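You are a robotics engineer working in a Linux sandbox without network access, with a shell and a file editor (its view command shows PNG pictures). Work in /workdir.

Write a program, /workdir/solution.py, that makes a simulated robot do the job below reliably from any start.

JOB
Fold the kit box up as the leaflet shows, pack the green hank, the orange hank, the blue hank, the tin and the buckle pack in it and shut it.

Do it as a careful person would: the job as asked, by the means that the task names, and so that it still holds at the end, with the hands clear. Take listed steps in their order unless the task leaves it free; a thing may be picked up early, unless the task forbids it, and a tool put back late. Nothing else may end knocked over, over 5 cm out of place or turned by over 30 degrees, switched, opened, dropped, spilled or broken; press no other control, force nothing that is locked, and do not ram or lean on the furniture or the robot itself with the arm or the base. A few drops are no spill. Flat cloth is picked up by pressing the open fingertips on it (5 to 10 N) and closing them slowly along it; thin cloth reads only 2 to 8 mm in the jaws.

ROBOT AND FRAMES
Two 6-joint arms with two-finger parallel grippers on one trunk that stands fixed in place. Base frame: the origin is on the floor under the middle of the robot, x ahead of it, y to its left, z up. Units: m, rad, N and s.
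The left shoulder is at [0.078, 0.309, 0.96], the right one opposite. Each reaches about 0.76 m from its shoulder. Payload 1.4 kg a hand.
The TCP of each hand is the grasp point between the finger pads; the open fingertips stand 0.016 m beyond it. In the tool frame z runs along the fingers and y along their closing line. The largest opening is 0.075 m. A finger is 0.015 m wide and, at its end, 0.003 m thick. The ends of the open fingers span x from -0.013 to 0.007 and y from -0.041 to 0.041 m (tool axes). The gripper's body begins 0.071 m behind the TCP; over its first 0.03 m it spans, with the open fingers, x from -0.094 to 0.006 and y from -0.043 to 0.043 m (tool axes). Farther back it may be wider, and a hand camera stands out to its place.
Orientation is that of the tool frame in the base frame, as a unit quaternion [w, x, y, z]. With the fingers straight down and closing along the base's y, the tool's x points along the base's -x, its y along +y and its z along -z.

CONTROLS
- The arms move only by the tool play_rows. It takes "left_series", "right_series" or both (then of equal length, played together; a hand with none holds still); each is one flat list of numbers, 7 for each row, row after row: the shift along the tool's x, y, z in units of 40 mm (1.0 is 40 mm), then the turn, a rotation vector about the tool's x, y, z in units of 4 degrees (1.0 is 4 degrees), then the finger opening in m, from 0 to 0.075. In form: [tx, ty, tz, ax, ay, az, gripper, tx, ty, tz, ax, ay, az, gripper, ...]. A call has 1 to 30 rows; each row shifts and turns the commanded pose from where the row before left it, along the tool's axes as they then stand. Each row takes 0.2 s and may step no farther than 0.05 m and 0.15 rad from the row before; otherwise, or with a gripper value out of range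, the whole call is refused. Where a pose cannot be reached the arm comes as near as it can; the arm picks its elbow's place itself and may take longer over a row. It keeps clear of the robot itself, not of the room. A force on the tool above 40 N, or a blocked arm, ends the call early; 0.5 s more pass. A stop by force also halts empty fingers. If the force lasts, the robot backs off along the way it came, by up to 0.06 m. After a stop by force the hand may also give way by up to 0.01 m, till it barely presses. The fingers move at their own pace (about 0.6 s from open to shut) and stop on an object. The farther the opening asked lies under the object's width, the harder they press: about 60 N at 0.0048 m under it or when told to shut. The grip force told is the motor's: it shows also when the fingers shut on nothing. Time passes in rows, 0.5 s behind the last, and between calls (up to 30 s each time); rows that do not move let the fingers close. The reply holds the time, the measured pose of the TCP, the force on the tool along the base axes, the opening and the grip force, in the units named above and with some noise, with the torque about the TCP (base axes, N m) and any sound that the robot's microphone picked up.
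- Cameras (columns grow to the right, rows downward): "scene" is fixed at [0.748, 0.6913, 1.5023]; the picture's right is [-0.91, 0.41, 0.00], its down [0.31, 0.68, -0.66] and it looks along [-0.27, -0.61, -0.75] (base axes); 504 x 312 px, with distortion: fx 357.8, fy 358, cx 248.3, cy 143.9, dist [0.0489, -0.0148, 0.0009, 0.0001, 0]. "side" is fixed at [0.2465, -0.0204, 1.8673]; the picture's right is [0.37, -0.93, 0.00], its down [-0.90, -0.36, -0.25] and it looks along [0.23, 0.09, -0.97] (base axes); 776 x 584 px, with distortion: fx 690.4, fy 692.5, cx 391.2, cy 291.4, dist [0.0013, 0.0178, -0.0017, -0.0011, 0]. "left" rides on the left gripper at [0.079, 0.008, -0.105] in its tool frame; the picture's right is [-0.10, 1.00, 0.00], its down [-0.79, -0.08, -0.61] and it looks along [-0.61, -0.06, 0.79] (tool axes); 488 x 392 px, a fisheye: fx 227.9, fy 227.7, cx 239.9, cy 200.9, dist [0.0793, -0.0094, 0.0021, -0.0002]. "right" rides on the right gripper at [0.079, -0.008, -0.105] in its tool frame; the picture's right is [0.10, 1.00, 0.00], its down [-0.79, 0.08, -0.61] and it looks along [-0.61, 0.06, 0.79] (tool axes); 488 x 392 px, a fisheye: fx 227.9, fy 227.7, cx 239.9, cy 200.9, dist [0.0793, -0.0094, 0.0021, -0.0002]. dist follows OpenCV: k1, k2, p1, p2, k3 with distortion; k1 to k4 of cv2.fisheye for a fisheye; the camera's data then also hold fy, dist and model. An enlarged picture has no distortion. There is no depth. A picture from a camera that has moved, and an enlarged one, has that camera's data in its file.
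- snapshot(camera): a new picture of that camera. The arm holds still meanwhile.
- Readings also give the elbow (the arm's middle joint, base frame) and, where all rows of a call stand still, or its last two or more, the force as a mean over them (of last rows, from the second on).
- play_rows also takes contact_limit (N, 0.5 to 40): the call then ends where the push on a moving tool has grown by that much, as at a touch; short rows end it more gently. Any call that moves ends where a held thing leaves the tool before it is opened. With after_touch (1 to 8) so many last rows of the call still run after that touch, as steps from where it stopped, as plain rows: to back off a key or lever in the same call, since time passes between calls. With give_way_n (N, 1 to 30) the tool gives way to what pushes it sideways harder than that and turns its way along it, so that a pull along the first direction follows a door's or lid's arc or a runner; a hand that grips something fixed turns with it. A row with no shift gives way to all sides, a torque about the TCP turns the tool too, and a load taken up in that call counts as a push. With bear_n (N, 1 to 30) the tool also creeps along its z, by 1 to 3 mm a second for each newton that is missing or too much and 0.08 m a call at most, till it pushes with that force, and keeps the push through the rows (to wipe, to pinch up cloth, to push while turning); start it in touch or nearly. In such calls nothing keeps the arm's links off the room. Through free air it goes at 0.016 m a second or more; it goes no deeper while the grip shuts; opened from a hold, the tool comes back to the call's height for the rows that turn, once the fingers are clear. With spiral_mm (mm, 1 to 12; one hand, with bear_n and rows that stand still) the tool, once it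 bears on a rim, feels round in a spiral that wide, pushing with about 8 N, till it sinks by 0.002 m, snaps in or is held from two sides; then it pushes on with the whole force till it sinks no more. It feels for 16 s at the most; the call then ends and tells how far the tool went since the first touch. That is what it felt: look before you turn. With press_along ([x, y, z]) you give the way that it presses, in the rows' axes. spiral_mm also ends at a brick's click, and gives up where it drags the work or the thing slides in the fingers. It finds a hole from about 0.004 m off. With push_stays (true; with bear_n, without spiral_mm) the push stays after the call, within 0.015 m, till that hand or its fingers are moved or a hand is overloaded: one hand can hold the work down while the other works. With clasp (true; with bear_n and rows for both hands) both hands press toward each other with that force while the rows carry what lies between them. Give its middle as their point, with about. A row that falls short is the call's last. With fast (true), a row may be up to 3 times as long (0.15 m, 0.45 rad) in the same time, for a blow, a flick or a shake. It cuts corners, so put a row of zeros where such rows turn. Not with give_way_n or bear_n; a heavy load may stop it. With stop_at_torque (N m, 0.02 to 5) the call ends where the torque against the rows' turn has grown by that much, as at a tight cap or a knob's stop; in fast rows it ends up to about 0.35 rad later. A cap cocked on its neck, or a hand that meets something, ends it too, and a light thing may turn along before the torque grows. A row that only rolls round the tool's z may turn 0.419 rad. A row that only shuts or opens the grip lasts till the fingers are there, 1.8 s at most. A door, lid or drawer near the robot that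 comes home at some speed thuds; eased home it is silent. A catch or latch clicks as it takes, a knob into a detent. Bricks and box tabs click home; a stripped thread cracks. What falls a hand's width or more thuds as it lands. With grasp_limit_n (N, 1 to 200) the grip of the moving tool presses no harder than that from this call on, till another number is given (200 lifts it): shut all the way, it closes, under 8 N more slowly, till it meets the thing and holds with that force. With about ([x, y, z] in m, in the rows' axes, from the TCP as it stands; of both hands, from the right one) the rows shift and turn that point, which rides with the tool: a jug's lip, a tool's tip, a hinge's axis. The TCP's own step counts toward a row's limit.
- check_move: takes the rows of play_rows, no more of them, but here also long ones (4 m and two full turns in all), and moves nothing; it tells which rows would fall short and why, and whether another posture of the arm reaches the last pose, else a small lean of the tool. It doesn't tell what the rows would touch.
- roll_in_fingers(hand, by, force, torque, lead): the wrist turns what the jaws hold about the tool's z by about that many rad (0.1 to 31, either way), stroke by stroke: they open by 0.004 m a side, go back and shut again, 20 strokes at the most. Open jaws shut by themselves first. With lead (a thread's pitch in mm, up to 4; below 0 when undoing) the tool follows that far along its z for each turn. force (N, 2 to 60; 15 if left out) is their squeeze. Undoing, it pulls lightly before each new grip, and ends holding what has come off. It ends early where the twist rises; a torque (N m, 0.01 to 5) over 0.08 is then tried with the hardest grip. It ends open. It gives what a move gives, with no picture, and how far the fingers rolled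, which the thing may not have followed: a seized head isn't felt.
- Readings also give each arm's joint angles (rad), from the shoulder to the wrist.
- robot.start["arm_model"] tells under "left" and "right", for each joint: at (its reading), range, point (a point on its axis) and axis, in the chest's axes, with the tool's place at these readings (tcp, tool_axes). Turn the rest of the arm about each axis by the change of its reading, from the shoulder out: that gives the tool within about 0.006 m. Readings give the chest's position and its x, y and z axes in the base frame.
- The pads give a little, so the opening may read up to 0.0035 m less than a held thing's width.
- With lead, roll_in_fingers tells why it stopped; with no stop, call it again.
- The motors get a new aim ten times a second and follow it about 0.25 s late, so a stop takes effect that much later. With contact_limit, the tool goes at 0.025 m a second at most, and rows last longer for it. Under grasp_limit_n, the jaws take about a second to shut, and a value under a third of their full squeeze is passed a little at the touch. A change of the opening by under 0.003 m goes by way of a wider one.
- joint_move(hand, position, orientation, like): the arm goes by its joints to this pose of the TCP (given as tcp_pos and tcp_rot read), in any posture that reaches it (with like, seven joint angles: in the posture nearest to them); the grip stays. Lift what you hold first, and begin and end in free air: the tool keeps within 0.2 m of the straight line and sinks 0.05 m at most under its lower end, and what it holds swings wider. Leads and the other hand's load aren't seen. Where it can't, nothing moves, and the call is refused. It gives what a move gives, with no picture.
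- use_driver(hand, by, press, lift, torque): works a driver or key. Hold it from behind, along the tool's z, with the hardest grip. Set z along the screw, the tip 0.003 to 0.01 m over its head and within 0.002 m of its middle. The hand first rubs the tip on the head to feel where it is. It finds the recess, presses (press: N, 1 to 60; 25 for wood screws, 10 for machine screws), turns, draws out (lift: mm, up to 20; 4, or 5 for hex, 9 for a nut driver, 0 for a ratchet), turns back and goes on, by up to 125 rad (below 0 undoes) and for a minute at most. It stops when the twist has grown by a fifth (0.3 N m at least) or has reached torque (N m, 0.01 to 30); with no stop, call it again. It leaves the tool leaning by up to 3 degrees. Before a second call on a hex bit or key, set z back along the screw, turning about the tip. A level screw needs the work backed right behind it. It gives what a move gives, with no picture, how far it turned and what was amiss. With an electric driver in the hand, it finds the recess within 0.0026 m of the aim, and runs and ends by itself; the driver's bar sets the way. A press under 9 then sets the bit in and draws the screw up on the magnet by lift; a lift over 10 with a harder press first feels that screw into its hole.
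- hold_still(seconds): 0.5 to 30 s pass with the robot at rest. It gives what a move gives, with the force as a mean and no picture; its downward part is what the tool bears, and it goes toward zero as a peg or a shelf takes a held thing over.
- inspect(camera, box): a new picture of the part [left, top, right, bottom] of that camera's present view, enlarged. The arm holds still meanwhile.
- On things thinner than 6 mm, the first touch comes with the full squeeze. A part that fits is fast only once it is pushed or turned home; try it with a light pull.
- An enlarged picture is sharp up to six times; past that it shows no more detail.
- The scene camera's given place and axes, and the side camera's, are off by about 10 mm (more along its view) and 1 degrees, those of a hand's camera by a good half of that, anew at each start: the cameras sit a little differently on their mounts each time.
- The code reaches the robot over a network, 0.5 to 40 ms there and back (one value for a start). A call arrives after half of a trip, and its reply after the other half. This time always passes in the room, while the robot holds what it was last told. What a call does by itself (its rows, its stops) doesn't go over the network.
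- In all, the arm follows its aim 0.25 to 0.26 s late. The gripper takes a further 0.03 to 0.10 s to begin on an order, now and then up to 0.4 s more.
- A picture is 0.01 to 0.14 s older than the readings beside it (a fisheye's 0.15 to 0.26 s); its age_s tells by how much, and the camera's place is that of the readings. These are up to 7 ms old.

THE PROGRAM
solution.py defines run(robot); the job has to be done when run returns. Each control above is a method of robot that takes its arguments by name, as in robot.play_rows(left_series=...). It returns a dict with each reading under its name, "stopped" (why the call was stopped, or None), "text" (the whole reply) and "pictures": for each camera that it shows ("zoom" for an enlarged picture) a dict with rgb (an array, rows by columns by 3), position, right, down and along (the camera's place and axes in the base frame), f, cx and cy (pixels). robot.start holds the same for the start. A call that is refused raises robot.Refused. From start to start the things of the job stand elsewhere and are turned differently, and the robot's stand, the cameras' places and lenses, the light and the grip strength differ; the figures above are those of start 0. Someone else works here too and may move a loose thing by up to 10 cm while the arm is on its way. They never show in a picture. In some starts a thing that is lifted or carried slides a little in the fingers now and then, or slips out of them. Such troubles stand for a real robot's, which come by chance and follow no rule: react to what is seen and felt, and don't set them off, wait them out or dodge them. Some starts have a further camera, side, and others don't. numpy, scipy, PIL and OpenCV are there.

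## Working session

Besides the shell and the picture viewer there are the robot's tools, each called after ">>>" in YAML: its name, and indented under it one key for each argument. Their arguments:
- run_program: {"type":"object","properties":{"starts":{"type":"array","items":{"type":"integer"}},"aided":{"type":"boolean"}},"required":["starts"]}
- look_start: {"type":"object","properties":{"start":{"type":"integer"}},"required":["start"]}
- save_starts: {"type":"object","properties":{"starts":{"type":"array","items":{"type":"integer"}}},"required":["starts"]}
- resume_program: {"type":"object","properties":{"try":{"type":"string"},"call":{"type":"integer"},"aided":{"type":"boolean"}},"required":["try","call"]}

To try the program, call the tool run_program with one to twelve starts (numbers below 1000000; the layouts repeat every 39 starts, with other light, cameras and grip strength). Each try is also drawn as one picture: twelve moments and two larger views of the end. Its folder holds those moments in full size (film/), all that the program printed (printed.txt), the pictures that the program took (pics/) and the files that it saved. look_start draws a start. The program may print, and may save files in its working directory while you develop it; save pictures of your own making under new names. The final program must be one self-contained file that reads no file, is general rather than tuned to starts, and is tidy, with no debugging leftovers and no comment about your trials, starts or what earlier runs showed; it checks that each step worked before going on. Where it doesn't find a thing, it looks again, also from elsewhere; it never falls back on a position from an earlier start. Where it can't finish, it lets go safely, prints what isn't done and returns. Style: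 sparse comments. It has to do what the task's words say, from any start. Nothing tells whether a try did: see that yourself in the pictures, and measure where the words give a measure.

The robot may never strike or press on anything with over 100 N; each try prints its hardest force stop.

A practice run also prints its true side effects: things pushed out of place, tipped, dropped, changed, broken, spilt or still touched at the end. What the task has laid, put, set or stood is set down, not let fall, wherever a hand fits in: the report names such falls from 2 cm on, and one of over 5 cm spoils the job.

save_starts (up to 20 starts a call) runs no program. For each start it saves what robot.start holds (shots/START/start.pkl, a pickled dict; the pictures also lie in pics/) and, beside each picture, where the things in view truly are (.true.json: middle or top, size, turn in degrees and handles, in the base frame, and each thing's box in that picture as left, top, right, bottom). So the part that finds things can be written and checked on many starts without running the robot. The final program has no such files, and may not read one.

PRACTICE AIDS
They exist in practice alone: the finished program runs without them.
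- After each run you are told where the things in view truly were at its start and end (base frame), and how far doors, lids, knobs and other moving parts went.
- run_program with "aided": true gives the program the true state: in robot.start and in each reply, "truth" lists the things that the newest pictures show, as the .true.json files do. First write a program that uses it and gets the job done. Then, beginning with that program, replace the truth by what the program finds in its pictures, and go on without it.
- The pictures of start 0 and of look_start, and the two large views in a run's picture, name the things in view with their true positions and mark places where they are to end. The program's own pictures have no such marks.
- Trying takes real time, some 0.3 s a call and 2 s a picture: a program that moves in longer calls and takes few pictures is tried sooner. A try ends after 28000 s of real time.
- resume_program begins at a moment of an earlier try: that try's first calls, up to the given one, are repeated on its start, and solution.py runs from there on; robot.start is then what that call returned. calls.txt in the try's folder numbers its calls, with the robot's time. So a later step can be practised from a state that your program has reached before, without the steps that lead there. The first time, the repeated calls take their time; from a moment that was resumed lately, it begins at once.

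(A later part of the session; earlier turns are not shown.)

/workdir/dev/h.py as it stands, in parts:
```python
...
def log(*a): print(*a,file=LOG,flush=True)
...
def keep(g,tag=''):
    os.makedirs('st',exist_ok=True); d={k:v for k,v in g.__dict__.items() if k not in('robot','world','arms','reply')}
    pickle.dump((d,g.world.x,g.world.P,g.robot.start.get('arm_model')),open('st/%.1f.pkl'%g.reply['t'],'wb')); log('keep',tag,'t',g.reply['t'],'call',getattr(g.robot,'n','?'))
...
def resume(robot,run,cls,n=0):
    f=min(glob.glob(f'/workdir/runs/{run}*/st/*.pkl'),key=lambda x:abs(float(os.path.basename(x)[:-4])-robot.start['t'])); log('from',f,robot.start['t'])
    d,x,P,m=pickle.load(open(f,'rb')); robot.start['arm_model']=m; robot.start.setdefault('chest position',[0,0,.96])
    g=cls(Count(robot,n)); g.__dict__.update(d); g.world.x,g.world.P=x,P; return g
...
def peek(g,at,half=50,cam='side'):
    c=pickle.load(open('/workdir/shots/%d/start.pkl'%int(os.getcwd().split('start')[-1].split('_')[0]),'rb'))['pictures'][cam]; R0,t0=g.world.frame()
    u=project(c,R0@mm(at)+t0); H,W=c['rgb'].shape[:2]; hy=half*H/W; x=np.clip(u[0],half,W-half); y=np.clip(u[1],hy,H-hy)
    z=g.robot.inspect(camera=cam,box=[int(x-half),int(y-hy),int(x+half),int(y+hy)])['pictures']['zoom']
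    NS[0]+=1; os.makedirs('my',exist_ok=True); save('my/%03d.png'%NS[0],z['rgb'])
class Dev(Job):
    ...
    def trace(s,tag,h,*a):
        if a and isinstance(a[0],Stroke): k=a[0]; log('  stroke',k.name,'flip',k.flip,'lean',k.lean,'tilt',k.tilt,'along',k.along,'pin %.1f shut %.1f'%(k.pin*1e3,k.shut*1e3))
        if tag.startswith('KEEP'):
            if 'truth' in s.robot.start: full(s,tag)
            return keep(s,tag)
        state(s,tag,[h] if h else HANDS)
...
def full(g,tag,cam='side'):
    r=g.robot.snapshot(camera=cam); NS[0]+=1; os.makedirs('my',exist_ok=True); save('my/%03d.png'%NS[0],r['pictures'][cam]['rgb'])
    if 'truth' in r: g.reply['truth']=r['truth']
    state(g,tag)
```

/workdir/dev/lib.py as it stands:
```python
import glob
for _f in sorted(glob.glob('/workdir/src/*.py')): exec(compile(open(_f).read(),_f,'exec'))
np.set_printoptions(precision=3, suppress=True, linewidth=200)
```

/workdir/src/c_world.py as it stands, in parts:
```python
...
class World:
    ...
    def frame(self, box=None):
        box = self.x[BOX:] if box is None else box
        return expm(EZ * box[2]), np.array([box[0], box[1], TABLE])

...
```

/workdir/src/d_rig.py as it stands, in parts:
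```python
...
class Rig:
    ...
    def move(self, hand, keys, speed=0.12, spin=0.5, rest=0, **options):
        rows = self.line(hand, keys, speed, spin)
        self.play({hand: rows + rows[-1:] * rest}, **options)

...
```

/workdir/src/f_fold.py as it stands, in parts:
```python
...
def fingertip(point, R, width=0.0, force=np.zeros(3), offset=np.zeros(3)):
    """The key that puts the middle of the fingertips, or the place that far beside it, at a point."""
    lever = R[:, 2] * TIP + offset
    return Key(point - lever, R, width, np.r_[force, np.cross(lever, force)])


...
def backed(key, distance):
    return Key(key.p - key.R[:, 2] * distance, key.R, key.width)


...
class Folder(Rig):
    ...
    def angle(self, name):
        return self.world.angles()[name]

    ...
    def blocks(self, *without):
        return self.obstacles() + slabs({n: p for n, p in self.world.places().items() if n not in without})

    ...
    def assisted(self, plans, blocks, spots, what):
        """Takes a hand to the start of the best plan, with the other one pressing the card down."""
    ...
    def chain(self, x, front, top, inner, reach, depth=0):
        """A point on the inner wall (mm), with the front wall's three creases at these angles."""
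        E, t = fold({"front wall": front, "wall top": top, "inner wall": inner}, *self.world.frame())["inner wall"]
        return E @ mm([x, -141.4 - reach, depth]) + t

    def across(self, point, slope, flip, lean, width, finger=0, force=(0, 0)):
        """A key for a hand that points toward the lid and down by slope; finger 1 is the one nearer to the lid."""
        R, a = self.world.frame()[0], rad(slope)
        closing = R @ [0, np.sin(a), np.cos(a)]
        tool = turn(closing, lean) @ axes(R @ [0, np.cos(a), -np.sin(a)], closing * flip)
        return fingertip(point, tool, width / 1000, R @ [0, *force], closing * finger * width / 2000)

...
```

```bash
cd /workdir; sed -n 331,620p src/f_fold.py
```

```text
        def key(ear, gap):
            places = fold({panel.parent: min(angles[panel.parent], 83), name: ear}, R, t)
            (E, a), (F, b) = places[panel.parent], places[name]
            backing, bending = E @ mm([s * 143, end * 70, 3 + gap]) + a, F @ mm([s * 143, end * 121, -gap]) + b
            tool = axes(-tilt[:, 2], flip * (bending - backing))
            width = min(OPEN, abs(tool[:, 1] @ (bending - backing)))
            return fingertip((backing + bending) / 2, tool, width, offset=tool @ [-0.003, 0, -0.011])

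        first, last = key(angles[name], 17 + abs(sideways) / 7), key(30, 15)
        return [backed(first, 0.045), first, *(key(ear, 8) for ear in (20, 45, 70)), last, backed(last, 0.04)]

    def sweep_keys(self, name, flip, outward, sideways):
        """The inner finger sweeps an ear round; then the pair pinches it against the side."""
        (R, t), angles, panel = self.world.frame(), self.world.angles(), PANELS[name]
        s, end = np.sign(panel.outline[0])

        def key(ear, side, radius, width, share):
            E, shift = fold({panel.parent: side, name: ear}, R, t)[name]
            tool = R @ turn(EX, -end * outward * share) @ turn(EY, sideways) @ axes(-EZ, flip * s * EX)
            body = 8 * abs(np.sin(rad(ear))) + 7 * max(0, np.cos(rad(ear)))
            point = E @ mm([s * 122, end * (78.3 + radius), -body]) + shift
            return fingertip(point, tool, width / 1000, offset=-flip * tool[:, 1] * width / 2000)

        sweep = [(50, 90, 45, 50, 0.9), (75, 87, 42, 58, 0.7), (100, 85, 42, 60, 0.45), (125, 85, 42, 52, 0.2),
                 (150, 85, 42, 34, 0), (178, 87, 42, 0, 0)]
        keys = [key(min(angles[name], 60) - 25, angles[panel.parent], 47, 30, 1), *(key(*row) for row in sweep)]
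        keys += [key(140, 89, 38, 29, 0), key(105, 89, 36, 40, 0), key(78, 88, 36, 44, 0)]
        return [raised(keys[0], 0.055), *keys, raised(keys[-1], 0.055)]

    def at_ear(self, name, keys):
        sign = 1 if "front" in name else -1
        spots = [(0, y) for y in ((165, 110, 60) if sign > 0 else (-110, -60))]
        plans = [Plan(abs(sideways) / 20 + outward / 40, hand, partial(keys, name, flip, outward, sideways))
                 for hand in HANDS for flip in (1, -1) for outward in (0, 18, 35)
                 for sideways in (0, -10, 10, -20, 20, -28, 28)]
        plan = self.assisted(plans, self.blocks(name, PANELS[name].parent), spots, f"the {name}")
        log(name, plan.hand, plan.keys.args[1:])
        return plan.hand, plan.keys()

    def twist_ear(self, name):
        side = PANELS[name].parent
        hand, keys = self.at_ear(name, self.twist_keys)
        with self.touching(hand):
            self.move(hand, keys[1:5], 0.1, 0.7, rest=2, grasp_limit_n=15)
            self.trace("twist", hand)
            self.move(hand, keys[5:], 0.15, 0.7)
        self.world.expect(name, 32, 12)
        self.world.expect(side, self.world.angles()[side], 3)
        self.look(hand)
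        self.trace("twisted", hand)

    def sweep_ear(self, name):
        side = PANELS[name].parent
        hand, keys = self.at_ear(name, self.sweep_keys)
        with self.touching(hand):
            self.move(hand, keys[1:-4], 0.1, rest=22, grasp_limit_n=15)
            self.trace("ear", hand)
            self.move(hand, keys[-4:], 0.12, rest=2)
        self.world.expect(name, 97, 12)
        self.world.expect(side, self.world.angles()[side], 3)
        self.look(hand)
        self.trace("ear done", hand)

    def chain(self, x, front, top, inner, reach, depth=0):
        """A point on the inner wall (mm), with the front wall's three creases at these angles."""
        E, t = fold({"front wall": front, "wall top": top, "inner wall": inner}, *self.world.frame())["inner wall"]
        return E @ mm([x, -141.4 - reach, depth]) + t

    def across(self, point, slope, flip, lean, width, finger=0, force=(0, 0)):
        """A key for a hand that points toward the lid and down by slope; finger 1 is the one nearer to the lid."""
        R, a = self.world.frame()[0], rad(slope)
        closing = R @ [0, np.sin(a), np.cos(a)]
        tool = turn(closing, lean) @ axes(R @ [0, np.cos(a), -np.sin(a)], closing * flip)
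        return fingertip(point, tool, width / 1000, R @ [0, *force], closing * finger * width / 2000)

    def lift_keys(self, x, flip, lean, slope):
        """The hand pinches the inner wall and draws the front wall up by it."""
        def key(front, total, width):
            return self.across(self.chain(x, front, (total - front) / 4, (total - front) * 0.75, 30, 1.5),
                               total, flip, lean, width)

        first, last = key(0, slope, 56), key(42, 72, 50)
        keys = [key(front, slope + (95 - slope) * min(1, front / 50), 0) for front in range(0, 91, 15)]
        return [backed(first, 0.06), first, *keys, key(60, 85, 0), key(42, 72, 0), last, backed(last, 0.05)]

    def front_plans(self, keys, slopes, places=(0, -25, 25)):
        return [Plan(abs(lean) / 30 + abs(x) / 40 + i / 2, hand, partial(keys, x, flip, lean, slope))
                for hand in HANDS for flip in (1, -1) for lean in (0, -15, 15, -28, 28) for x in places
                for i, slope in enumerate(slopes)]

    def lift_front(self):
        spots = [(x, y) for y in (15, 30) for x in (0, -45, 45)]
        plan = self.assisted(self.front_plans(self.lift_keys, (52, 60)), self.blocks(*FRONT), spots, "the front wall")
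        hand, keys = plan.hand, plan.keys()
        log("lift", hand, plan.keys.args)
        with self.touching(hand):
            self.move(hand, keys[1:3], 0.08, rest=4, grasp_limit_n=40)
            self.trace("pinched", None)
            self.move(hand, keys[3:9], 0.07, rest=5)
            self.trace("lift", None)
            self.move(hand, [*keys[9:-1], *keys[-2:]], 0.1, rest=2)
        for name, angle, spread in zip(FRONT, (38, 4, 15), (12, 3, 12)):
            self.world.expect(name, angle, spread)
        self.look(hand)
        self.trace("lifted", hand)

    def roll_keys(self, x, flip, lean, slope):
        """One finger rolls the inner wall over the ears; then the pair pinches it home."""
        front, top, inner = (self.world.angles()[name] for name in FRONT)

        def key(point, slope, width, force=(0, 0)):
            return self.across(point, slope, flip, lean, width, 1, force)

        first = key(self.chain(x, front, top, inner, 30, -22), slope, 30)
        keys = [backed(first, 0.04), first]
        keys += [key(self.chain(x, f, top, inner + 4 * k, 35, -3), slope + (68 - slope) * k / 2, 30 + 12 * k, (2 * k, 0))
                 for k, f in enumerate(np.linspace(front, 88, 3))]
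        path = [(-50, 82, 72, 62, (4, -6)), (-41, 62, 78, 72, (0, -12)), (-44, 44, 84, 72, (-4, -14)),
                (-52, 32, 90, 66, (-8, -10))]
        return keys + [key(self.at(x, y, z), *rest) for y, z, *rest in path]

    def pinch_key(self, x, flip, lean, width, force):
        return self.across(self.at(x, -78, 28), 90, flip, lean, width, 0, (0, -force))

    def ridge_plans(self, places):
        """Plans to press on the front wall's top, best with the fingertips' width across it."""
        def keys(x, R, force):
            pressed = fingertip(self.at(x, -77, 57), R, force=-EZ * force)
            return [raised(pressed, 0.03), pressed]

        across = self.world.frame()[0][:, 1]
        return [Plan(lean / 30 + 1.5 * abs(R[:, 1] @ across), hand, partial(keys, x, R, 27 - lean / 8))
                for x in places for lean, R in STANCES for hand in HANDS]

    def roll_front(self):
        pressers, plans = self.partners(self.ridge_plans((-75, 75))), []
        for plan, Q in self.ranked(self.front_plans(self.roll_keys, (55, 65), (-55, 55)), self.blocks(*FRONT)):
            cost, presser = self.partner(plan.hand, Q[:, -1:], pressers)
            if presser:
                plans.append(plan._replace(cost=plan.cost / 2 + cost, stroke=presser))
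        spots = [(x, y) for y in (25, 45, 65) for x in (0, -45, 45)]
        plan = self.assisted(plans, self.blocks(*FRONT), spots, "the front wall")
        hand, keys, presser = plan.hand, plan.keys(), plan.stroke
        log("roll", hand, plan.keys.args, plan.cost, presser.cost, presser.keys.args)
        pinch = partial(self.pinch_key, *plan.keys.args[:3])
        for part in (keys[1:5], *([k] for k in keys[5:])):
            self.move(hand, part, 0.06, grasp_limit_n=200)
            self.trace("roll", hand)
        self.move(hand, [pinch(45, 15), pinch(30, 15), pinch(0, 15)], rest=5)
        self.trace("pinch", hand)
        self.move(hand, [pinch(0, 2)])
        for name in (*FRONT, "left side", "right side", "left front ear", "right front ear"):
            self.world.expect(name, 89, 1.5)
        self.let_go(presser.hand)
        self.world.loosen(0.004, 1.5)
        self.go({presser.hand: raised(presser.keys()[1], 0.05)})
        self.look(presser.hand)
        self.trace("above", None)
        return hand, pinch, presser

    def lid_point(self, x, back, lid, y, depth=0, panel="lid", **angles):
        E, t = fold({**self.world.angles(), "back wall": back, "lid": lid, **angles}, *self.world.frame())[panel]
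        return E @ mm([x, y, depth]) + t

    def raise_keys(self, s, flip, lean):
        """The hand pinches a wing and draws the lid up by it, keeping it taut."""
        R, wing = self.world.frame()[0], "left wing" if s < 0 else "right wing"

        def key(back, width, pull=0.0):
            tool = R @ turn(EX, lean + back / 3) @ axes(-EZ, flip * EX)
            return fingertip(self.lid_point(s * 113, back, 0, 228, 1.5, wing), tool, width,
                             R @ turn(EX, back) @ [0, pull, pull / 2])

        first, last = key(self.world.angles()["back wall"], 0.045), key(35, 0.04)
        keys = [key(back, 0.0, pull) for back, pull in ((20, 4), (40, 4), (55, 4), (70, 3), (50, 0), (35, 0))]
        return [backed(first, 0.05), first, first._replace(width=0.0), *keys, last, backed(last, 0.05)]

    def raise_lid(self):
        plans = [Plan(abs(lean + 10) / 30, hand, partial(self.raise_keys, s, flip, lean))
                 for hand in HANDS for s in (-1, 1) for flip in (1, -1) for lean in (5, -10, -25)]
        spots = [(0, -22), (-45, -22), (45, -22), (0, 10)]
        plan = self.assisted(plans, self.blocks(*LID), spots, "the lid")
        hand, keys = plan.hand, plan.keys()
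        log("raise", hand, plan.keys.args)
        with self.touching(hand):
            self.move(hand, keys[1:3], rest=4, grasp_limit_n=40)
            self.move(hand, keys[3:7], 0.12, rest=10)
            self.trace("up", None)
            self.move(hand, keys[7:], 0.15, rest=2)
        self.world.expect("back wall", 25, 10)
        self.world.expect("lid", 0, 5)
        self.look(hand)

    def lid_key(self, x, R, total, force=2.0):
        """The shut fingers on the lid, with the back wall upright."""
        point = self.lid_point(x, 90, total - 90, np.interp(total, (110, 150), (240, 199)))
        return fingertip(point, R, 0.0, self.world.frame()[0] @ turn(EX, total) @ EZ * force)

    def push_keys(self, x, R):
        """The shut fingers push the lid over from behind."""
        angles, B = self.world.angles(), self.world.frame()[0]
        start = angles["back wall"] + angles["lid"]

        def key(total, bend=25, gap=0.0, force=2.5):
            back = min(total - angles["lid"], 90)
            edge, tip = (self.lid_point(x, back, total - back, y, 0, "flap", flap=angles["flap"] + bend) for y in (288, 333))
            beside = abreast(edge + R[:, 2] * min(0.04, edge[2] - TABLE - 0.015), R, [edge, tip], B[:, 1]) + B[:, 1] * gap
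            share = np.clip((total - 80) / 30, 0, 1)
            point = beside * (1 - share) + self.lid_point(x, back, total - back, 240) * share
            return fingertip(point, R, 0.0, B @ turn(EX, max(total, 60)) @ EZ * force)

        first = key(start, 0, 0.015, 0)
        keys = [raised(first, 0.06), first, *map(key, np.linspace(start, 110, 8))]
        return keys + [self.lid_key(x, R, total) for total in (124, 138, 156, 180)]

    def tuck_keys(self, x, R, total=156):
        """The shut fingers hold the tray by its front wall; then they fold the flap in."""
        B = self.world.frame()[0]

        def on_flap(total, flap, gap=0):
            force = B @ turn(EX, total + flap) @ EZ * max(0, flap - 65) / 16
            return fingertip(self.lid_point(x, 90, total - 90, 313, -1 - gap, "flap", flap=flap), R, 0.0, force)

        def at(y, z, force=(0, 0)):
            return fingertip(self.at(x, y, z), R, 0.0, B @ [0, *force])

        keys = [at(-78, 57, (6, -18)), at(-80, 62), at(-135, 110), on_flap(total, 55, 20)]
        return keys + [*(on_flap(total, flap) for flap in (60, 85, 112)), at(-62, 68, (4, 0)), at(-90, 78), at(-130, 90)]

    def lid_plans(self):
        """One hand's way to hold the tray and tuck the flap, and the other's to push the lid over."""
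        B, blocks, found = self.world.frame()[0], self.blocks(*LID), []
        tucks = [Plan(abs(lean - 33) / 30 + abs(x) / 100 + abs(way) / 80 + abs(np.sin(rad(yaw))), hand,
                      partial(self.tuck_keys, x, B @ upright(yaw, lean, turn(EZ, way) @ -EY)))
                 for hand in HANDS for x in (0, -30, 30) for lean in (25, 33, 42) for way in (0, -30, 30)
                 for yaw in (0, -30, 30, 150, 180, 210)]
        for tuck, Q in itertools.islice(self.ranked(tucks, blocks), 12):
            hand, x = other(tuck.hand), tuck.keys.args[0]
            pushes = [Plan(2 * norm(B.T @ R[:, 2] - [0, -0.4, -0.9]) + abs(R[:, 1] @ B[:, 0]) + abs(shift) / 50,
                           hand, partial(self.push_keys, x + shift, R)) for _, R in STANCES for shift in (0, -25, 25)]
            for push, _ in itertools.islice(self.ranked(pushes, blocks, Q[:, [0] * 12 + [6, 7]]), 1):
                found.append((tuck, push))
            if len(found) == 2:
                break
        if not found:
            raise OutOfReach("no way to reach the lid with both hands")
        return min(found, key=lambda plans: sum(plan.cost for plan in plans))

    def press(self, plan):
        """Lands a hand softly on the first key of its plan."""
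        pressed = plan.keys()[0]
        self.move(plan.hand, [raised(pressed, 0.008)], 0.15, rest=1)
        self.settle(plan.hand)
        self.move(plan.hand, [raised(pressed, 0), pressed])

    def lid_angle(self, hand):
        """The lid's slope, as told by the fingers that rest on it."""
        _, y, z = self.world.frame()[0].T @ (self.tip(hand) - self.at(0, 81.5, 54.5))
        return deg(np.arctan2(z, y)) % 360

    def shut_lid(self):
        tuck, push = self.lid_plans()
        front, rear, on_lid = tuck.hand, push.hand, partial(self.lid_key, *push.keys.args)
        log("lid", front, tuck.cost, tuck.keys.args[0], push.cost, push.keys.args)
        self.go({front: raised(tuck.keys()[0], 0.06), rear: push.keys()[0]})
        self.check(rear)
        self.check(front)
        self.press(tuck)
        self.trace("hold", None)
        self.move(rear, push.keys()[1:-2], 0.1)
        self.trace("pushed", None)
        self.move(front, tuck.keys()[1:3], 0.15)
        self.move(rear, [on_lid(147), on_lid(156)], 0.06, rest=1)
        log(self.lid_angle(rear))
        self.trace("lower", None)
        keys = tuck.keys(self.lid_angle(rear))
        self.move(front, keys[3:5], 0.08)
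        self.trace("touch", None)
        self.move(front, keys[5:7], 0.04, rest=1)
        self.trace("in", None)
        self.play({front: self.line(front, keys[7:8], 0.02), rear: self.line(rear, [on_lid(170, 5)], 0.02)})
        log(self.lid_angle(rear))
        self.trace("tucked", None)
        self.move(front, keys[8:])
        self.trace("out", None)
        self.move(rear, [on_lid(181, 10)], 0.04, rest=15)
        log(self.lid_angle(rear))
        self.trace("pressed", None)
        self.let_go(rear)
        self.trace("done", None)
```

>>> resume_program:
  try: "078_start10"
  call: 166
  aided: true

```text
start 10: the program ran to its end; ended at 332 s after 10 calls; force stops 2, the hardest at 40 N; side effects: kit is still touched; picture: runs/080_start10/film.png
truly, at the start (base frame, m): kit box middle [0.41, -0.068, 0.741], turned 4.0 degrees; green hank middle [0.61, -0.254, 0.75], turned 169.0 degrees; kit box inside top [0.41, -0.066, 0.743], turned 4.0 degrees; orange hank middle [0.394, -0.451, 0.75], turned 175.0 degrees; blue hank middle [0.473, 0.386, 0.75], turned 14.0 degrees; tin middle [0.353, -0.39, 0.749], turned 160.0 degrees; buckle pack middle [0.289, 0.377, 0.749], turned -29.0 degrees; cord end fuser plug middle [0.28, 0.553, 0.83], turned 180.0 degrees; kit box left front ear middle [0.29, -0.185, 0.741], turned to -0.0 degrees (shut 90.0, open 0.0); kit box inner wall middle [0.422, -0.235, 0.741], turned to -0.0 degrees (shut 90.0, open 0.0); kit box wall top middle [0.42, -0.206, 0.741], turned to -0.0 degrees (shut 90.0, open 0.0); top right parts cabinet drawer middle [0.495, 0.665, 0.904], slid to 0.0 (shut 0.0, open 0.125); kit box front wall middle [0.418, -0.176, 0.741], turned to -0.0 degrees (shut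 90.0, open 0.0); middle right parts cabinet drawer middle [0.495, 0.665, 0.84], slid to 0.0 (shut 0.0, open 0.125); kit box left side middle [0.282, -0.078, 0.741], turned to 0.0 degrees (shut 90.0, open 0.0); cord end fuser cord middle [0.279, 0.641, 0.76]
truly, at the end (base frame, m): kit box middle [0.431, -0.038, 0.741], turned 0.0 degrees; green hank middle [0.61, -0.254, 0.75], turned 169.0 degrees; kit box inside top [0.431, -0.036, 0.743], turned 0.0 degrees; orange hank middle [0.394, -0.451, 0.75], turned 175.0 degrees; blue hank middle [0.473, 0.386, 0.75], turned 14.0 degrees; tin middle [0.353, -0.39, 0.749], turned 160.0 degrees; buckle pack middle [0.289, 0.377, 0.749], turned -29.0 degrees; kit box back wall middle [0.431, 0.071, 0.741], turned to 0.1 degrees (shut 90.0, open 0.0); kit box inner wall middle [0.431, -0.158, 0.812], turned to 38.8 degrees (shut 90.0, open 0.0); kit box right back ear middle [0.508, 0.036, 0.772], turned to 97.6 degrees (shut 90.0, open 0.0); kit box left back ear middle [0.353, 0.037, 0.773], turned to 97.9 degrees (shut 90.0, open 0.0); kit box wall top middle [0.431, -0.157, 0.783], turned to 7.1 degrees (shut 90.0, open 0.0); kit box right side middle [0.537, -0.038, 0.768], turned to 80.6 degrees (shut 90.0, open 0.0); kit box left side middle [0.324, -0.037, 0.768], turned to 79.0 degrees (shut 90.0, open 0.0); kit box front wall middle [0.431, -0.137, 0.761], turned to 47.4 degrees (shut 90.0, open 0.0); kit box left front ear middle [0.353, -0.112, 0.773], turned to 97.4 degrees (shut 90.0, open 0.0)
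truly, parts that move: kit box left front ear turns from 90 (shut) to 0 (open) degrees: -0 at the start, -45.2 to 172 on the way, 97.4 at the end; kit box inner wall turns from 90 (shut) to 0 (open) degrees: -0 at the start, -0 to 104.8 on the way, 38.8 at the end; kit box wall top turns from 90 (shut) to 0 (open) degrees: -0 at the start, -0 to 19.7 on the way, 7.1 at the end; top right parts cabinet drawer slides from 0 (shut) to 125 (open) mm: 0 at the start, 0 to 0 on the way, 0 at the end; kit box front wall turns from 90 (shut) to 0 (open) degrees: -0 at the start, -1.7 to 92.8 on the way, 47.4 at the end; middle right parts cabinet drawer slides from 0 (shut) to 125 (open) mm: 0 at the start, 0 to 0 on the way, 0 at the end; kit box left side turns from 90 (shut) to 0 (open) degrees: 0 at the start, 0 to 152.9 on the way, 79 at the end; kit box lid flap turns from 90 (shut) to 0 (open) degrees: 0 at the start, 0 to 0.3 on the way, 0.3 at the end
```

```bash
cd /workdir; python3 dev/cl.py 080; cat src/g_job.py
```

```text
/workdir/runs/080_start10
from /workdir/runs/078_start10/st/305.4.pkl 305.7
 look 1 left 0.99 {T=3 I=42 Ls=79 Lfe=98 Lbe=102 Rs=81 Rfe=98 Rbe=97} [417 -31 1]
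 look 2 right 0.99 {Rbe=101} [417 -30 1]
lift right (0, 1, 0, 52) 1.2730320030070057
322 pinched L tip -5 48 -2 miss 5 -4 5 F 2 -0 19 w 0.0 g 11 R tip -4 -158 26 miss 4 -1 0 F -2 -0 1 w 2.3 g 53 {I=40 T=10 F=2 Rbe=98 Lbe=98 Rs=81 Lfe=97 Ls=79} @431,-0.038,0,0
326 bent L tip -5 48 -2 miss 5 -4 5 F 1 -0 19 w 0.0 g 11 R tip -4 -125 27 miss 4 1 1 F -6 -5 2 w 2.3 g 53 {I=105 T=20 Rfe=98} @431,-0.038,0,0
330 lift L tip -5 47 -2 miss 5 -3 5 F 2 0 19 w 0.0 g 11 R tip -3 -65 88 miss 3 -8 1 F -6 -10 -3 w 2.3 g 53 {I=13 T=3 F=93 Lfe=104 Rfe=108} @431,-0.038,0,0
 look 3 right 0.97 {F=39 T=9 I=54 Rbe=99} [416 -30 1]
332 lifted R tip 0 -109 134 miss 0 -1 -3 F -0 -1 -2 w 44.4 g 0 {I=39 T=7 F=47 Lfe=97} @431,-0.038,0,0


# Views of the table for the left hand, mirrored for the right: place, turn inward, pitch and roll.
SURVEY = [((0.33, 0.32, 0.98), 0, 0, 0), ((0.41, 0.28, 1.0), 10, 38, 0), ((0.38, 0.2, 0.98), 40, 8, 0)]
SECOND_SURVEY = [((0.27, 0.3, 0.93), -20, 0, 0), ((0.44, 0.3, 0.96), -15, 22, 0), ((0.36, 0.16, 1.0), 10, 20, 0)]
CLOSE_VIEWS = [((0.46, 0.17, 0.86), 0, 28, 17), ((0.42, 0.16, 0.84), 75, 6, -17)]
SIDES, WINGS = ("left side", "right side"), ("left wing", "right wing")
EARS = [f"{side} {end} ear" for end in ("front", "back") for side in ("left", "right")]


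def lump(name, place, floor=0.0):
    return turn(EZ, place.yaw), np.r_[place.xy, TABLE + floor + THINGS[name][2] / 2], THINGS[name] / 2


class Job(Folder):
    def __init__(self, robot):
        super().__init__(robot)
        self.leaflet, self.home, self.tight, self.things = [], None, False, {}

    def tour(self, stations, shift=np.zeros(3)):
        """Pictures from both hands at these stations."""
        views = []
        for place, yaw, pitch, roll in stations:
            goals = {h: Key(np.array(place) * [1, s, 1] + shift,
                            turn(EZ, -s * yaw) @ expm(rad([s * roll, -pitch, 0])) @ DOWN, OPEN)
                     for h, s in zip(HANDS, (1, -1))}
            try:
                self.go(goals)
            except Trouble:
                pass
            views += [self.view(h) for h in HANDS]
        return views

    def cameras(self, views):
        return [self.world.camera(view)[0] for view in views]

    def locate_box(self, views, yaws):
        """Finds the box anywhere on the table; tells whether the pictures bear it out."""
        world, results = self.world, []
        places = find_card(self.cameras(views), world.angles(), yaws)
        turned = [place for place in places if abs(wrap(rad(place.yaw - places[0].yaw))) > 2]
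        start = world.x, world.P
        for place in places[:1] + turned[:1]:
            world.x, world.P = start[0].copy(), start[1].copy()
            world.put([*place.xy, rad(place.yaw)], 0.02, 4)
            results.append((np.mean([world.fit(view) for view in views]), world.x, world.P))
        matched, *state = max(results, key=lambda result: result[0])
        world.x, world.P = state if matched > 0.55 else start
        self.seen(views[-1], matched)
        return matched > 0.55

    def survey(self):
        views = []
        for stations in (SURVEY, SECOND_SURVEY):
            new = self.tour(stations)
            for view in new:
                self.world.see_fingertips(view)
            views += new
            if self.locate_box(views, range(0, 360, 4)):
                break
        else:
            raise Trouble("the box was not found")
        cameras = self.cameras(views)
        self.table = find_table(cameras, self.world.places())
        foot = find_leaflet(cameras, self.table, self.world.places())
        self.leaflet = [board(foot)] if foot.score > 0.25 else []
        (_, right), (_, left) = self.table
        self.furniture = self.leaflet + [(np.eye(3), np.array([0.5, y, 0]), np.array([1, 0.5, height])) for y, height in
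                                         ((right - 0.5, 2), (left + 0.51, TABLE + 0.15), (left + 0.58, TABLE + 0.3))]
        for name in THINGS:
            self.spot(name, cameras, self.table + [(0, 0.02), (0, -0.02)])
        self.home = self.best_place()
        log("table", self.table.ravel(), "leaflet", foot.xy, foot.yaw, "home", self.home, [(n[:4], round(float(p.score), 2), *p.xy.round(3).tolist()) for n, p in self.things.items()])

    def spot(self, name, cameras, bounds, floor=0.0):
        """Looks for a thing within these bounds, and notes its place."""
        hiding = self.leaflet + [block for other_name, block in self.loose.items() if name == "tin" != other_name]
        place = find_thing(cameras, name, bounds, hiding, floor)
        if place.score > 0.45:
            self.things[name], self.loose[name] = place, lump(name, place, floor)
        return place.score > 0.45

    def best_place(self):
        """Where the box is best worked on: in reach of both arms, on the table and clear of the rest."""
        now = self.world.place()
        straight = np.pi * round(now[2] / np.pi)
        outline = np.vstack([RINGS[name] @ R.T + t for name, (R, t) in fold(self.world.angles()).items()])
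        inset, margin = (0.08, 0.012) if self.tight else (0.112, 0.03)

        def gap(blocks, places):
            return gaps(blocks, np.array([outline @ expm(EZ * yaw).T + (x, y, TABLE) for x, y, yaw in places]), 0)

        def awkward(place):
            miss = (place - [0.41, -0.04 * np.cos(straight), straight]) / [0.03, 0.05, rad(10)]
            return miss @ miss + max(0, self.table[0, 0] + inset - place[0]) / 0.002

        best = np.inf, now
        grid = itertools.product(np.arange(0.33, 0.465, 0.005), np.arange(-0.12, 0.125, 0.02), rad(np.arange(-12, 13, 3)))
        for place in sorted(np.array(list(grid)) + [0, 0, straight], key=awkward):
            if awkward(place) > best[0]:
                break
            cost = awkward(place) + max(0, margin - gap(self.leaflet, [place])[0]) / 0.001
            if cost < best[0]:
                near = gap(self.loose.values(), np.linspace(now, place, 6)[1:])
                cost += max(0, 0.005 - near.min()) / 0.006 + max(0, 0.035 - near[-1]) / 0.025
                best = min(best, (cost, place), key=lambda entry: entry[0])
        return best[1]

    def handles(self):
        """The ways to pinch a standing wall, each with its cost."""
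        def side(name, y, flip, lean):
            (R, t), s = self.world.places()[name], np.sign(PANELS[name].pivot[0])
            tool = self.world.frame()[0] @ turn(EX, lean) @ axes(-EZ, flip * EX)
            return fingertip(R @ mm([s * 133, y, 1.5]) + t, tool, 0.04)

        def inner(x, flip, lean, slope):
            return self.lift_keys(x, flip, lean, slope)[1]

        found = [(abs(y) / 100 + abs(lean) / 40, partial(side, name, y, flip, lean))
                 for name in SIDES if self.angle(name) > 65
                 for y in (0, -35, 35) for flip in (1, -1) for lean in (0, -20, 20)]
        if self.angle("front wall") < 15 and self.angle("wall top") + self.angle("inner wall") > 22:
            found += [(0.5 + abs(x) / 100 + abs(lean) / 40 + slope / 100, partial(inner, x, flip, lean, slope))
                      for x in (0, -45, 45) for flip in (1, -1) for lean in (0, -15, 15, -28, 28) for slope in (52, 64)]
        return found

    def slide_keys(self, handle, goal):
        (R, t), grip, keys = self.world.frame(), handle(), []
        for place in np.linspace(self.world.place(), goal, 4):
            B, b = self.world.frame(place)
            keys.append(Key(B @ R.T @ (grip.p - t) + b, B @ R.T @ grip.R, 0.0))
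        last = keys[-1]._replace(width=grip.width)
        return [backed(grip, 0.055), grip, *keys, last, backed(last, 0.055)]

    def slide(self):
        """Pinches a standing wall and slides the box by it to its working place."""
        now = self.world.place()
        plans = [Plan(cost + 4 * (1 - share), hand, partial(self.slide_keys, handle, now + share * (self.home - now)))
                 for cost, handle in self.handles() for hand in HANDS for share in (1, 0.5)]
        plan = self.choose(plans, self.obstacles(), "a wall to move the box by")
        hand = plan.hand
        log("slide", hand, plan.cost, plan.keys.args[0].args, plan.keys.args[1])
        self.go({hand: plan.keys()[0], other(hand): self.parked(other(hand))})
        self.check(hand)
        keys, (R, t) = plan.keys(), self.world.frame()
        with self.touching(hand):
            self.move(hand, keys[1:3], 0.08, rest=4, grasp_limit_n=40)
            p, A = self.pose(hand)
            self.move(hand, keys[3:6], 0.08, 0.3, rest=1)
            self.settle(hand, 0.004)
            self.trace("slid", hand)
            q, B = self.pose(hand)
            spin = logm(B @ A.T)[2]
            self.world.put([*(q + expm(EZ * spin) @ (t - p))[:2], self.world.place()[2] + spin], 0.008, 3)
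            self.move(hand, [keys[6], *keys[6:]], 0.1, rest=2)
        for name in (*FRONT[1:], *SIDES):
            self.world.unsettle(name, 4 if self.angle(name) > 3 else 0)
        self.look(hand)
        self.trace("placed", hand)

    def off_place(self):
        """How far the box is from its working place; 1 is near enough."""
        return (abs(self.world.place() - self.home) / (0.009, 0.025, rad(4))).max()

    def centre(self, slack):
        if self.off_place() > slack and self.handles():
            self.lift_hands()
            for _ in range(3):
                self.slide()
                if self.off_place() <= 1:
                    break

    def lift_hands(self):
        for hand in HANDS:
            if self.push[hand].any():
                self.let_go(hand)

    def recover(self):
        """Frees both hands and finds the box anew."""
        for hand in sorted(HANDS, key=lambda h: (h not in self.astray, self.push[h].any())):
            try:
                if hand in self.astray or self.push[hand].any():
                    self.withdraw(hand)
            except Trouble:
                pass
        for name, angle in self.world.angles().items():
            self.world.unsettle(name, 8 if angle > 5 else 2)
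        yaws = deg(self.world.place()[2]) + np.arange(-60, 61, 4)
        if not any(self.locate_box(self.tour(stations), yaws) for stations in (SURVEY[::2], SECOND_SURVEY)):
            raise Lost("the box was not found again")

    def achieve(self, what, done, act, tries, slack=2.5):
        """Repeats a step until the box shows that it is done."""
        self.shunned = []
        for _ in range(tries):
            if done():
                return
            before, self.chosen = np.array(list(self.world.angles().values())), []
            try:
                self.centre(slack)
                act()
            except Moved:
                continue
            except OutOfReach as why:
                log("TROUBLE", what, why)
                self.tight, slack = self.tight != (self.off_place() <= 1), 1
                self.home = self.best_place()
            except Trouble as why:
                log("TROUBLE", what, why)
                self.recover()
            if (list(self.world.angles().values()) - before).max() < 8:
                self.shunned += self.chosen
        if not done():
            raise Trouble(f"could not {what}")

    def calibrate(self):
        x, y, yaw = self.world.place()
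        for view in self.tour(CLOSE_VIEWS, np.array([min(0, x - 0.41), y + 0.07 * np.cos(yaw), 0])):
            self.world.see_fingertips(view)
            self.seen(view, self.world.fit(view))

    def raise_wall(self, name, enough, fold_to, hold):
        folds = []

        def act():
            if self.angle(name) < 20:
                return self.lift_edge(name)
            self.overfold(name, fold_to, hold * (1 + len(folds)))
            folds.append(fold_to)

        self.achieve(f"raise the {name}", lambda: self.angle(name) > enough - 4 * len(folds), act, 9, 1.7)

    def fold_ear(self, name):
        self.achieve(f"fold the {name} in", lambda: self.angle(name) > 86,
                     lambda: (self.twist_ear if self.angle(name) < 18 else self.sweep_ear)(name), 6)

    def fold_tray(self):
        self.calibrate()
        self.trace("KEEP placed", None)
        self.achieve("bend the inner wall", lambda: self.angle("wall top") + self.angle("inner wall") > 26,
                     partial(self.lift_edge, "wall top"), 7, np.inf)
        self.trace("KEEP bent", None)
        for name in SIDES[::-1 if np.cos(self.home[2]) > 0 else 1]:
            self.raise_wall(name, 88, 174, 25)
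            self.trace("KEEP side", None)
        for name in EARS:
            self.fold_ear(name)
            self.trace("KEEP ear", None)
        self.achieve("raise the front wall", lambda: self.angle("front wall") > 24, self.lift_front, 4)
        self.trace("KEEP lifted", None)
```

View /workdir/runs/080_start10/film.png

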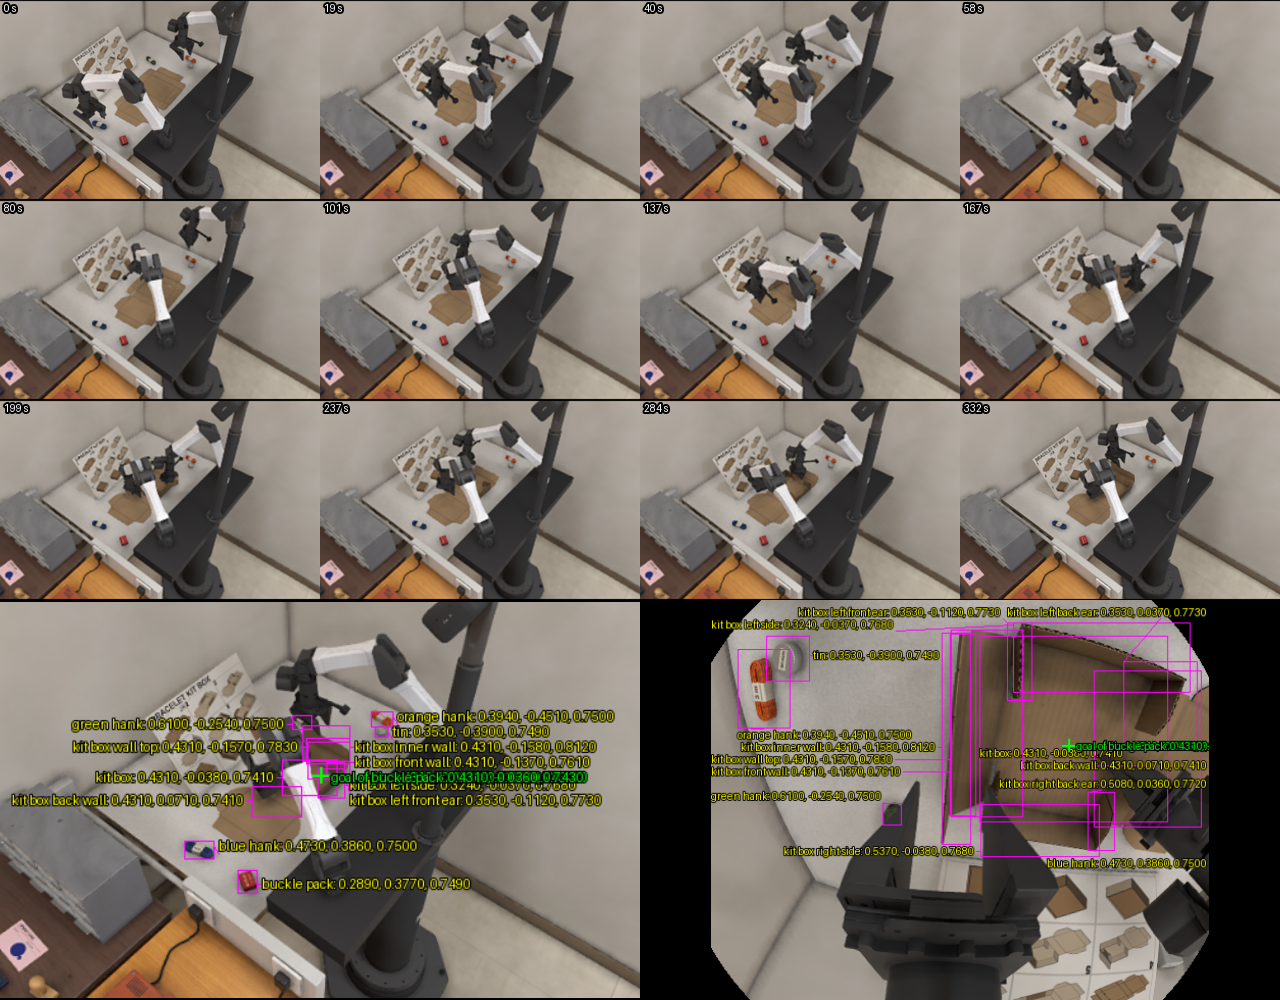

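```bash
cd /workdir; nproc; cat runs/079_start10/solution.py; tail -3 runs/080_start10/calls.txt; ls runs/080_start10/st; cat dev/dry.py
```

```text
2
exec(open('/workdir/dev/h.py').read())
class D(Dev):
    def heel(s,x,flip,lean,width,force,z=57):
        R=s.across(s.at(0,0,0),90,flip,lean,0).R; off=R@mm([-94,0,-87]); B=s.world.frame()[0]
        return fingertip(s.at(x+(B.T@off)[0]*1e3,-78,z),R,width/1e3,-EZ*force,off)
    def roll(s):
        def keys(x,flip,lean,slope): return s.roll_keys(x,flip,lean,slope)+[s.heel(x,flip,24,10,22)]
        plans=[Plan(0,'right',partial(keys,-55,1,lean,slope)) for lean in (0,15) for slope in (55,65)]
        spots = [(x, y) for y in (25, 45, 65) for x in (0, -45, 45)]
        plan=s.assisted(plans,s.blocks(*FRONT),spots,'front'); hand,K=plan.hand,plan.keys()[:-1]; log(plan.keys.args); x,flip,lean,_=plan.keys.args
        for part in (K[1:5],*([k] for k in K[5:])):
            s.move(hand,part,.06,grasp_limit_n=200); s.trace('roll',None)
        full(s,'pic','side'); peek(s,(0,-80,40),45,'scene'); keep(s)
def run(robot):
    g=resume(robot,'078_start10',D,176)
    try: g.roll()
    except Trouble as e: log(e)
174 329.6 s play_rows
175 332.1 s play_rows
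176 332.2 s snapshot
332.1.pkl
import sys,os
exec(open('/workdir/solution.py').read()); exec(open('/workdir/dev/mock.py').read())
os.makedirs('/tmp/dry',exist_ok=True); os.chdir('/tmp/dry')
World.fit=lambda *a,**k:100; World.see_fingertips=lambda *a:None; full=lambda g,t,*a:state(g,t); show=peek=spy=zoomhand=lambda *a,**k:None
if len(sys.argv)>2:
    def resume(robot,run,cls,n=0):
        d,x,P,mod=pickle.load(open(glob.glob(f'/workdir/runs/{run}*/st/{sys.argv[2]}.pkl')[0],'rb'))
        g=cls(Count(robot,n)); g.__dict__.update(d); g.world.x,g.world.P=x,P; robot.g=g
        for h in HANDS: robot.pose[h]=g.arms[h].fk(g.sent(h))
        return g
m=Mock(int(sys.argv[1])); t=time.time(); run(m); print('t',m.t,'calls',m.n,'cpu',time.time()-t)
```

```bash
cd /workdir; cat > solution.py <<'EOF'
exec(open('/workdir/dev/h.py').read())
class D(Dev):
    def heel(s,x,flip,lean,width,force,z=57):
        R=s.across(s.at(0,0,0),90,flip,lean,0).R; off=R@mm([-94,0,-87]); B=s.world.frame()[0]
        return fingertip(s.at(x+(B.T@off)[0]*1e3,-78,z),R,width/1e3,-EZ*force,off)
    def roll_keys(self, x, flip, lean, slope):
        front = self.angle("front wall"); start = sum(map(self.angle, FRONT))
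        def key(front, total, slope, width, force=(0, 0), gap=0):
            point = self.chain(x, front, (total - front) / 5, (total - front) * 0.8, 33, -2 - gap)
            return self.across(point, slope, flip, lean, width, 1, force)
        first = key(front, start, slope, 44, gap=18)
        path = [(65, start + 25, slope, 50, (1.5, 0)), (86, 150, slope, 56, (2.5, -1)), (87, 170, slope, 56, (2.5, -2.5)), (88, 190, 62, 54, (1.5, -5)),
                (88, 220, 68, 42, (0.5, -9)), (88, 245, 78, 24, (0, -9))]
        return [backed(first, 0.04), first, *(key(*row) for row in path)]
    def roll(s):
        def keys(x,flip,lean,slope): return s.roll_keys(x,flip,lean,slope)+[s.heel(x,flip,24,10,22)]
        plans=[Plan(0,'right',partial(keys,-55,1,lean,slope)) for lean in (0,15) for slope in (55,)]
        spots = [(x, y) for y in (25, 45, 65) for x in (0, -45, 45)]
        plan=s.assisted(plans,s.blocks(*FRONT),spots,'front'); hand,K=plan.hand,plan.keys()[:-1]; log(plan.keys.args); x,flip,lean,_=plan.keys.args
        for part in (K[1:3],*([k] for k in K[3:])):
            s.move(hand,part,.06,grasp_limit_n=200); s.trace('roll',None)
        keep(s)
        s.move(hand,[s.across(s.at(x,-78,26),90,flip,lean,0,0,(0,-4))],.06,rest=5); s.trace('pinch',None)
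        full(s,'pic','side'); peek(s,(0,-80,40),45,'scene'); keep(s)
def run(robot):
    g=resume(robot,'080_start10',D,176)
    try: g.roll()
    except Trouble as e: log(e)
EOF
python3 dev/dry.py 10 332.1 2>&1 | tail -15 | cut -c1-220
```

```text
  look 0 right 100.00 {'front wall': 39, 'wall top': 9, 'inner wall': 54, 'left side': 79, 'left front ear': 98, 'left back ear': 102, 'right side': 81, 'right front ear': 98, 'right back ear': 99} [416.353 -29.606   0.8
(-55, 1, 15, 55)
4 roll L tip 1 44 3 | miss -0 0 0 | F 0 0 0 | w 75.0 g 0 R tip -55 -109 71 | miss -0 -0 -0 | F 0 0 0 | w 50.0 g 0 
6 roll L tip 1 44 3 | miss -0 0 0 | F 0 0 0 | w 75.0 g 0 R tip -55 -80 65 | miss -0 -0 -0 | F 0 0 0 | w 56.0 g 0 
6 roll L tip 1 44 3 | miss -0 0 0 | F 0 0 0 | w 75.0 g 0 R tip -55 -74 54 | miss 0 -0 0 | F 0 0 0 | w 56.0 g 0 
7 roll L tip 1 44 3 | miss -0 0 0 | F 0 0 0 | w 75.0 g 0 R tip -55 -72 46 | miss 0 -0 -0 | F 0 0 0 | w 54.0 g 0 
8 roll L tip 1 44 3 | miss -0 0 0 | F 0 0 0 | w 75.0 g 0 R tip -55 -72 34 | miss -0 0 -0 | F 0 0 0 | w 42.0 g 0 
9 roll L tip 1 44 3 | miss -0 0 0 | F 0 0 0 | w 75.0 g 0 R tip -55 -75 30 | miss 0 0 -0 | F 0 0 0 | w 24.0 g 0 
keep  t 8.700000000000001 call 184
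11 pinch L tip 1 44 3 | miss -0 0 0 | F 0 0 0 | w 75.0 g 0 R tip -55 -78 26 | miss 0 -0 -0 | F 0 0 0 | w 0.0 g 0 
11 pic L tip 1 44 3 | miss -0 0 0 | F 0 0 0 | w 75.0 g 0 R tip -55 -78 26 | miss 0 -0 -0 | F 0 0 0 | w 0.0 g 0 
keep  t 10.600000000000001 call 185
t 10.600000000000001 calls 8 cpu 0.10742497444152832
```

>>> resume_program:
  try: "080_start10"
  call: 176
  aided: true

```text
start 10: the program ran to its end; ended at 344 s after 11 calls; force stops 0; side effects: kit is still touched; kit inner is still touched; picture: runs/081_start10/film.png
truly, at the start (base frame, m): kit box middle [0.41, -0.068, 0.741], turned 4.0 degrees; green hank middle [0.61, -0.254, 0.75], turned 169.0 degrees; kit box inside top [0.41, -0.066, 0.743], turned 4.0 degrees; orange hank middle [0.394, -0.451, 0.75], turned 175.0 degrees; blue hank middle [0.473, 0.386, 0.75], turned 14.0 degrees; tin middle [0.353, -0.39, 0.749], turned 160.0 degrees; buckle pack middle [0.289, 0.377, 0.749], turned -29.0 degrees; cord end fuser plug middle [0.28, 0.553, 0.83], turned 180.0 degrees; kit box left front ear middle [0.29, -0.185, 0.741], turned to -0.0 degrees (shut 90.0, open 0.0); kit box inner wall middle [0.422, -0.235, 0.741], turned to -0.0 degrees (shut 90.0, open 0.0); kit box wall top middle [0.42, -0.206, 0.741], turned to -0.0 degrees (shut 90.0, open 0.0); top right parts cabinet drawer middle [0.495, 0.665, 0.904], slid to 0.0 (shut 0.0, open 0.125); kit box front wall middle [0.418, -0.176, 0.741], turned to -0.0 degrees (shut 90.0, open 0.0); middle right parts cabinet drawer middle [0.495, 0.665, 0.84], slid to 0.0 (shut 0.0, open 0.125); kit box left side middle [0.282, -0.078, 0.741], turned to 0.0 degrees (shut 90.0, open 0.0); cord end fuser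 cord middle [0.279, 0.641, 0.76]
truly, at the end (base frame, m): kit box middle [0.431, -0.037, 0.741], turned 0.0 degrees; green hank middle [0.61, -0.254, 0.75], turned 169.0 degrees; kit box inside top [0.431, -0.035, 0.743], turned 0.0 degrees; orange hank middle [0.394, -0.451, 0.75], turned 175.0 degrees; blue hank middle [0.473, 0.386, 0.75], turned 14.0 degrees; tin middle [0.353, -0.39, 0.749], turned 160.0 degrees; buckle pack middle [0.289, 0.377, 0.749], turned -29.0 degrees; kit box wall top middle [0.43, -0.116, 0.798], turned to 15.4 degrees (shut 90.0, open 0.0); kit box left front ear middle [0.354, -0.108, 0.771], turned to 103.5 degrees (shut 90.0, open 0.0); kit box inner wall middle [0.43, -0.089, 0.803], turned to 69.1 degrees (shut 90.0, open 0.0); kit box back wall middle [0.432, 0.071, 0.742], turned to 0.2 degrees (shut 90.0, open 0.0); kit box front wall middle [0.43, -0.118, 0.768], turned to 91.6 degrees (shut 90.0, open 0.0); kit box right back ear middle [0.508, 0.037, 0.772], turned to 97.5 degrees (shut 90.0, open 0.0); kit box left back ear middle [0.356, 0.038, 0.771], turned to 97.8 degrees (shut 90.0, open 0.0); kit box left side middle [0.326, -0.036, 0.768], turned to 83.4 degrees (shut 90.0, open 0.0); kit box right side middle [0.537, -0.038, 0.768], turned to 80.9 degrees (shut 90.0, open 0.0)
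truly, parts that move: kit box left front ear turns from 90 (shut) to 0 (open) degrees: -0 at the start, -0 to 108.3 on the way, 103.5 at the end; kit box inner wall turns from 90 (shut) to 0 (open) degrees: -0 at the start, -0 to 104.8 on the way, 69.1 at the end; kit box wall top turns from 90 (shut) to 0 (open) degrees: -0 at the start, -0 to 19.7 on the way, 15.4 at the end; top right parts cabinet drawer slides from 0 (shut) to 125 (open) mm: 0 at the start, 0 to 0 on the way, 0 at the end; kit box front wall turns from 90 (shut) to 0 (open) degrees: -0 at the start, -0.1 to 92.8 on the way, 91.6 at the end; middle right parts cabinet drawer slides from 0 (shut) to 125 (open) mm: 0 at the start, 0 to 0 on the way, 0 at the end; kit box left side turns from 90 (shut) to 0 (open) degrees: 0 at the start, 0 to 83.4 on the way, 83.4 at the end; kit box right back ear turns from 90 (shut) to 0 (open) degrees: 97.6 at the start, 97.5 to 97.6 on the way, 97.5 at the end
```

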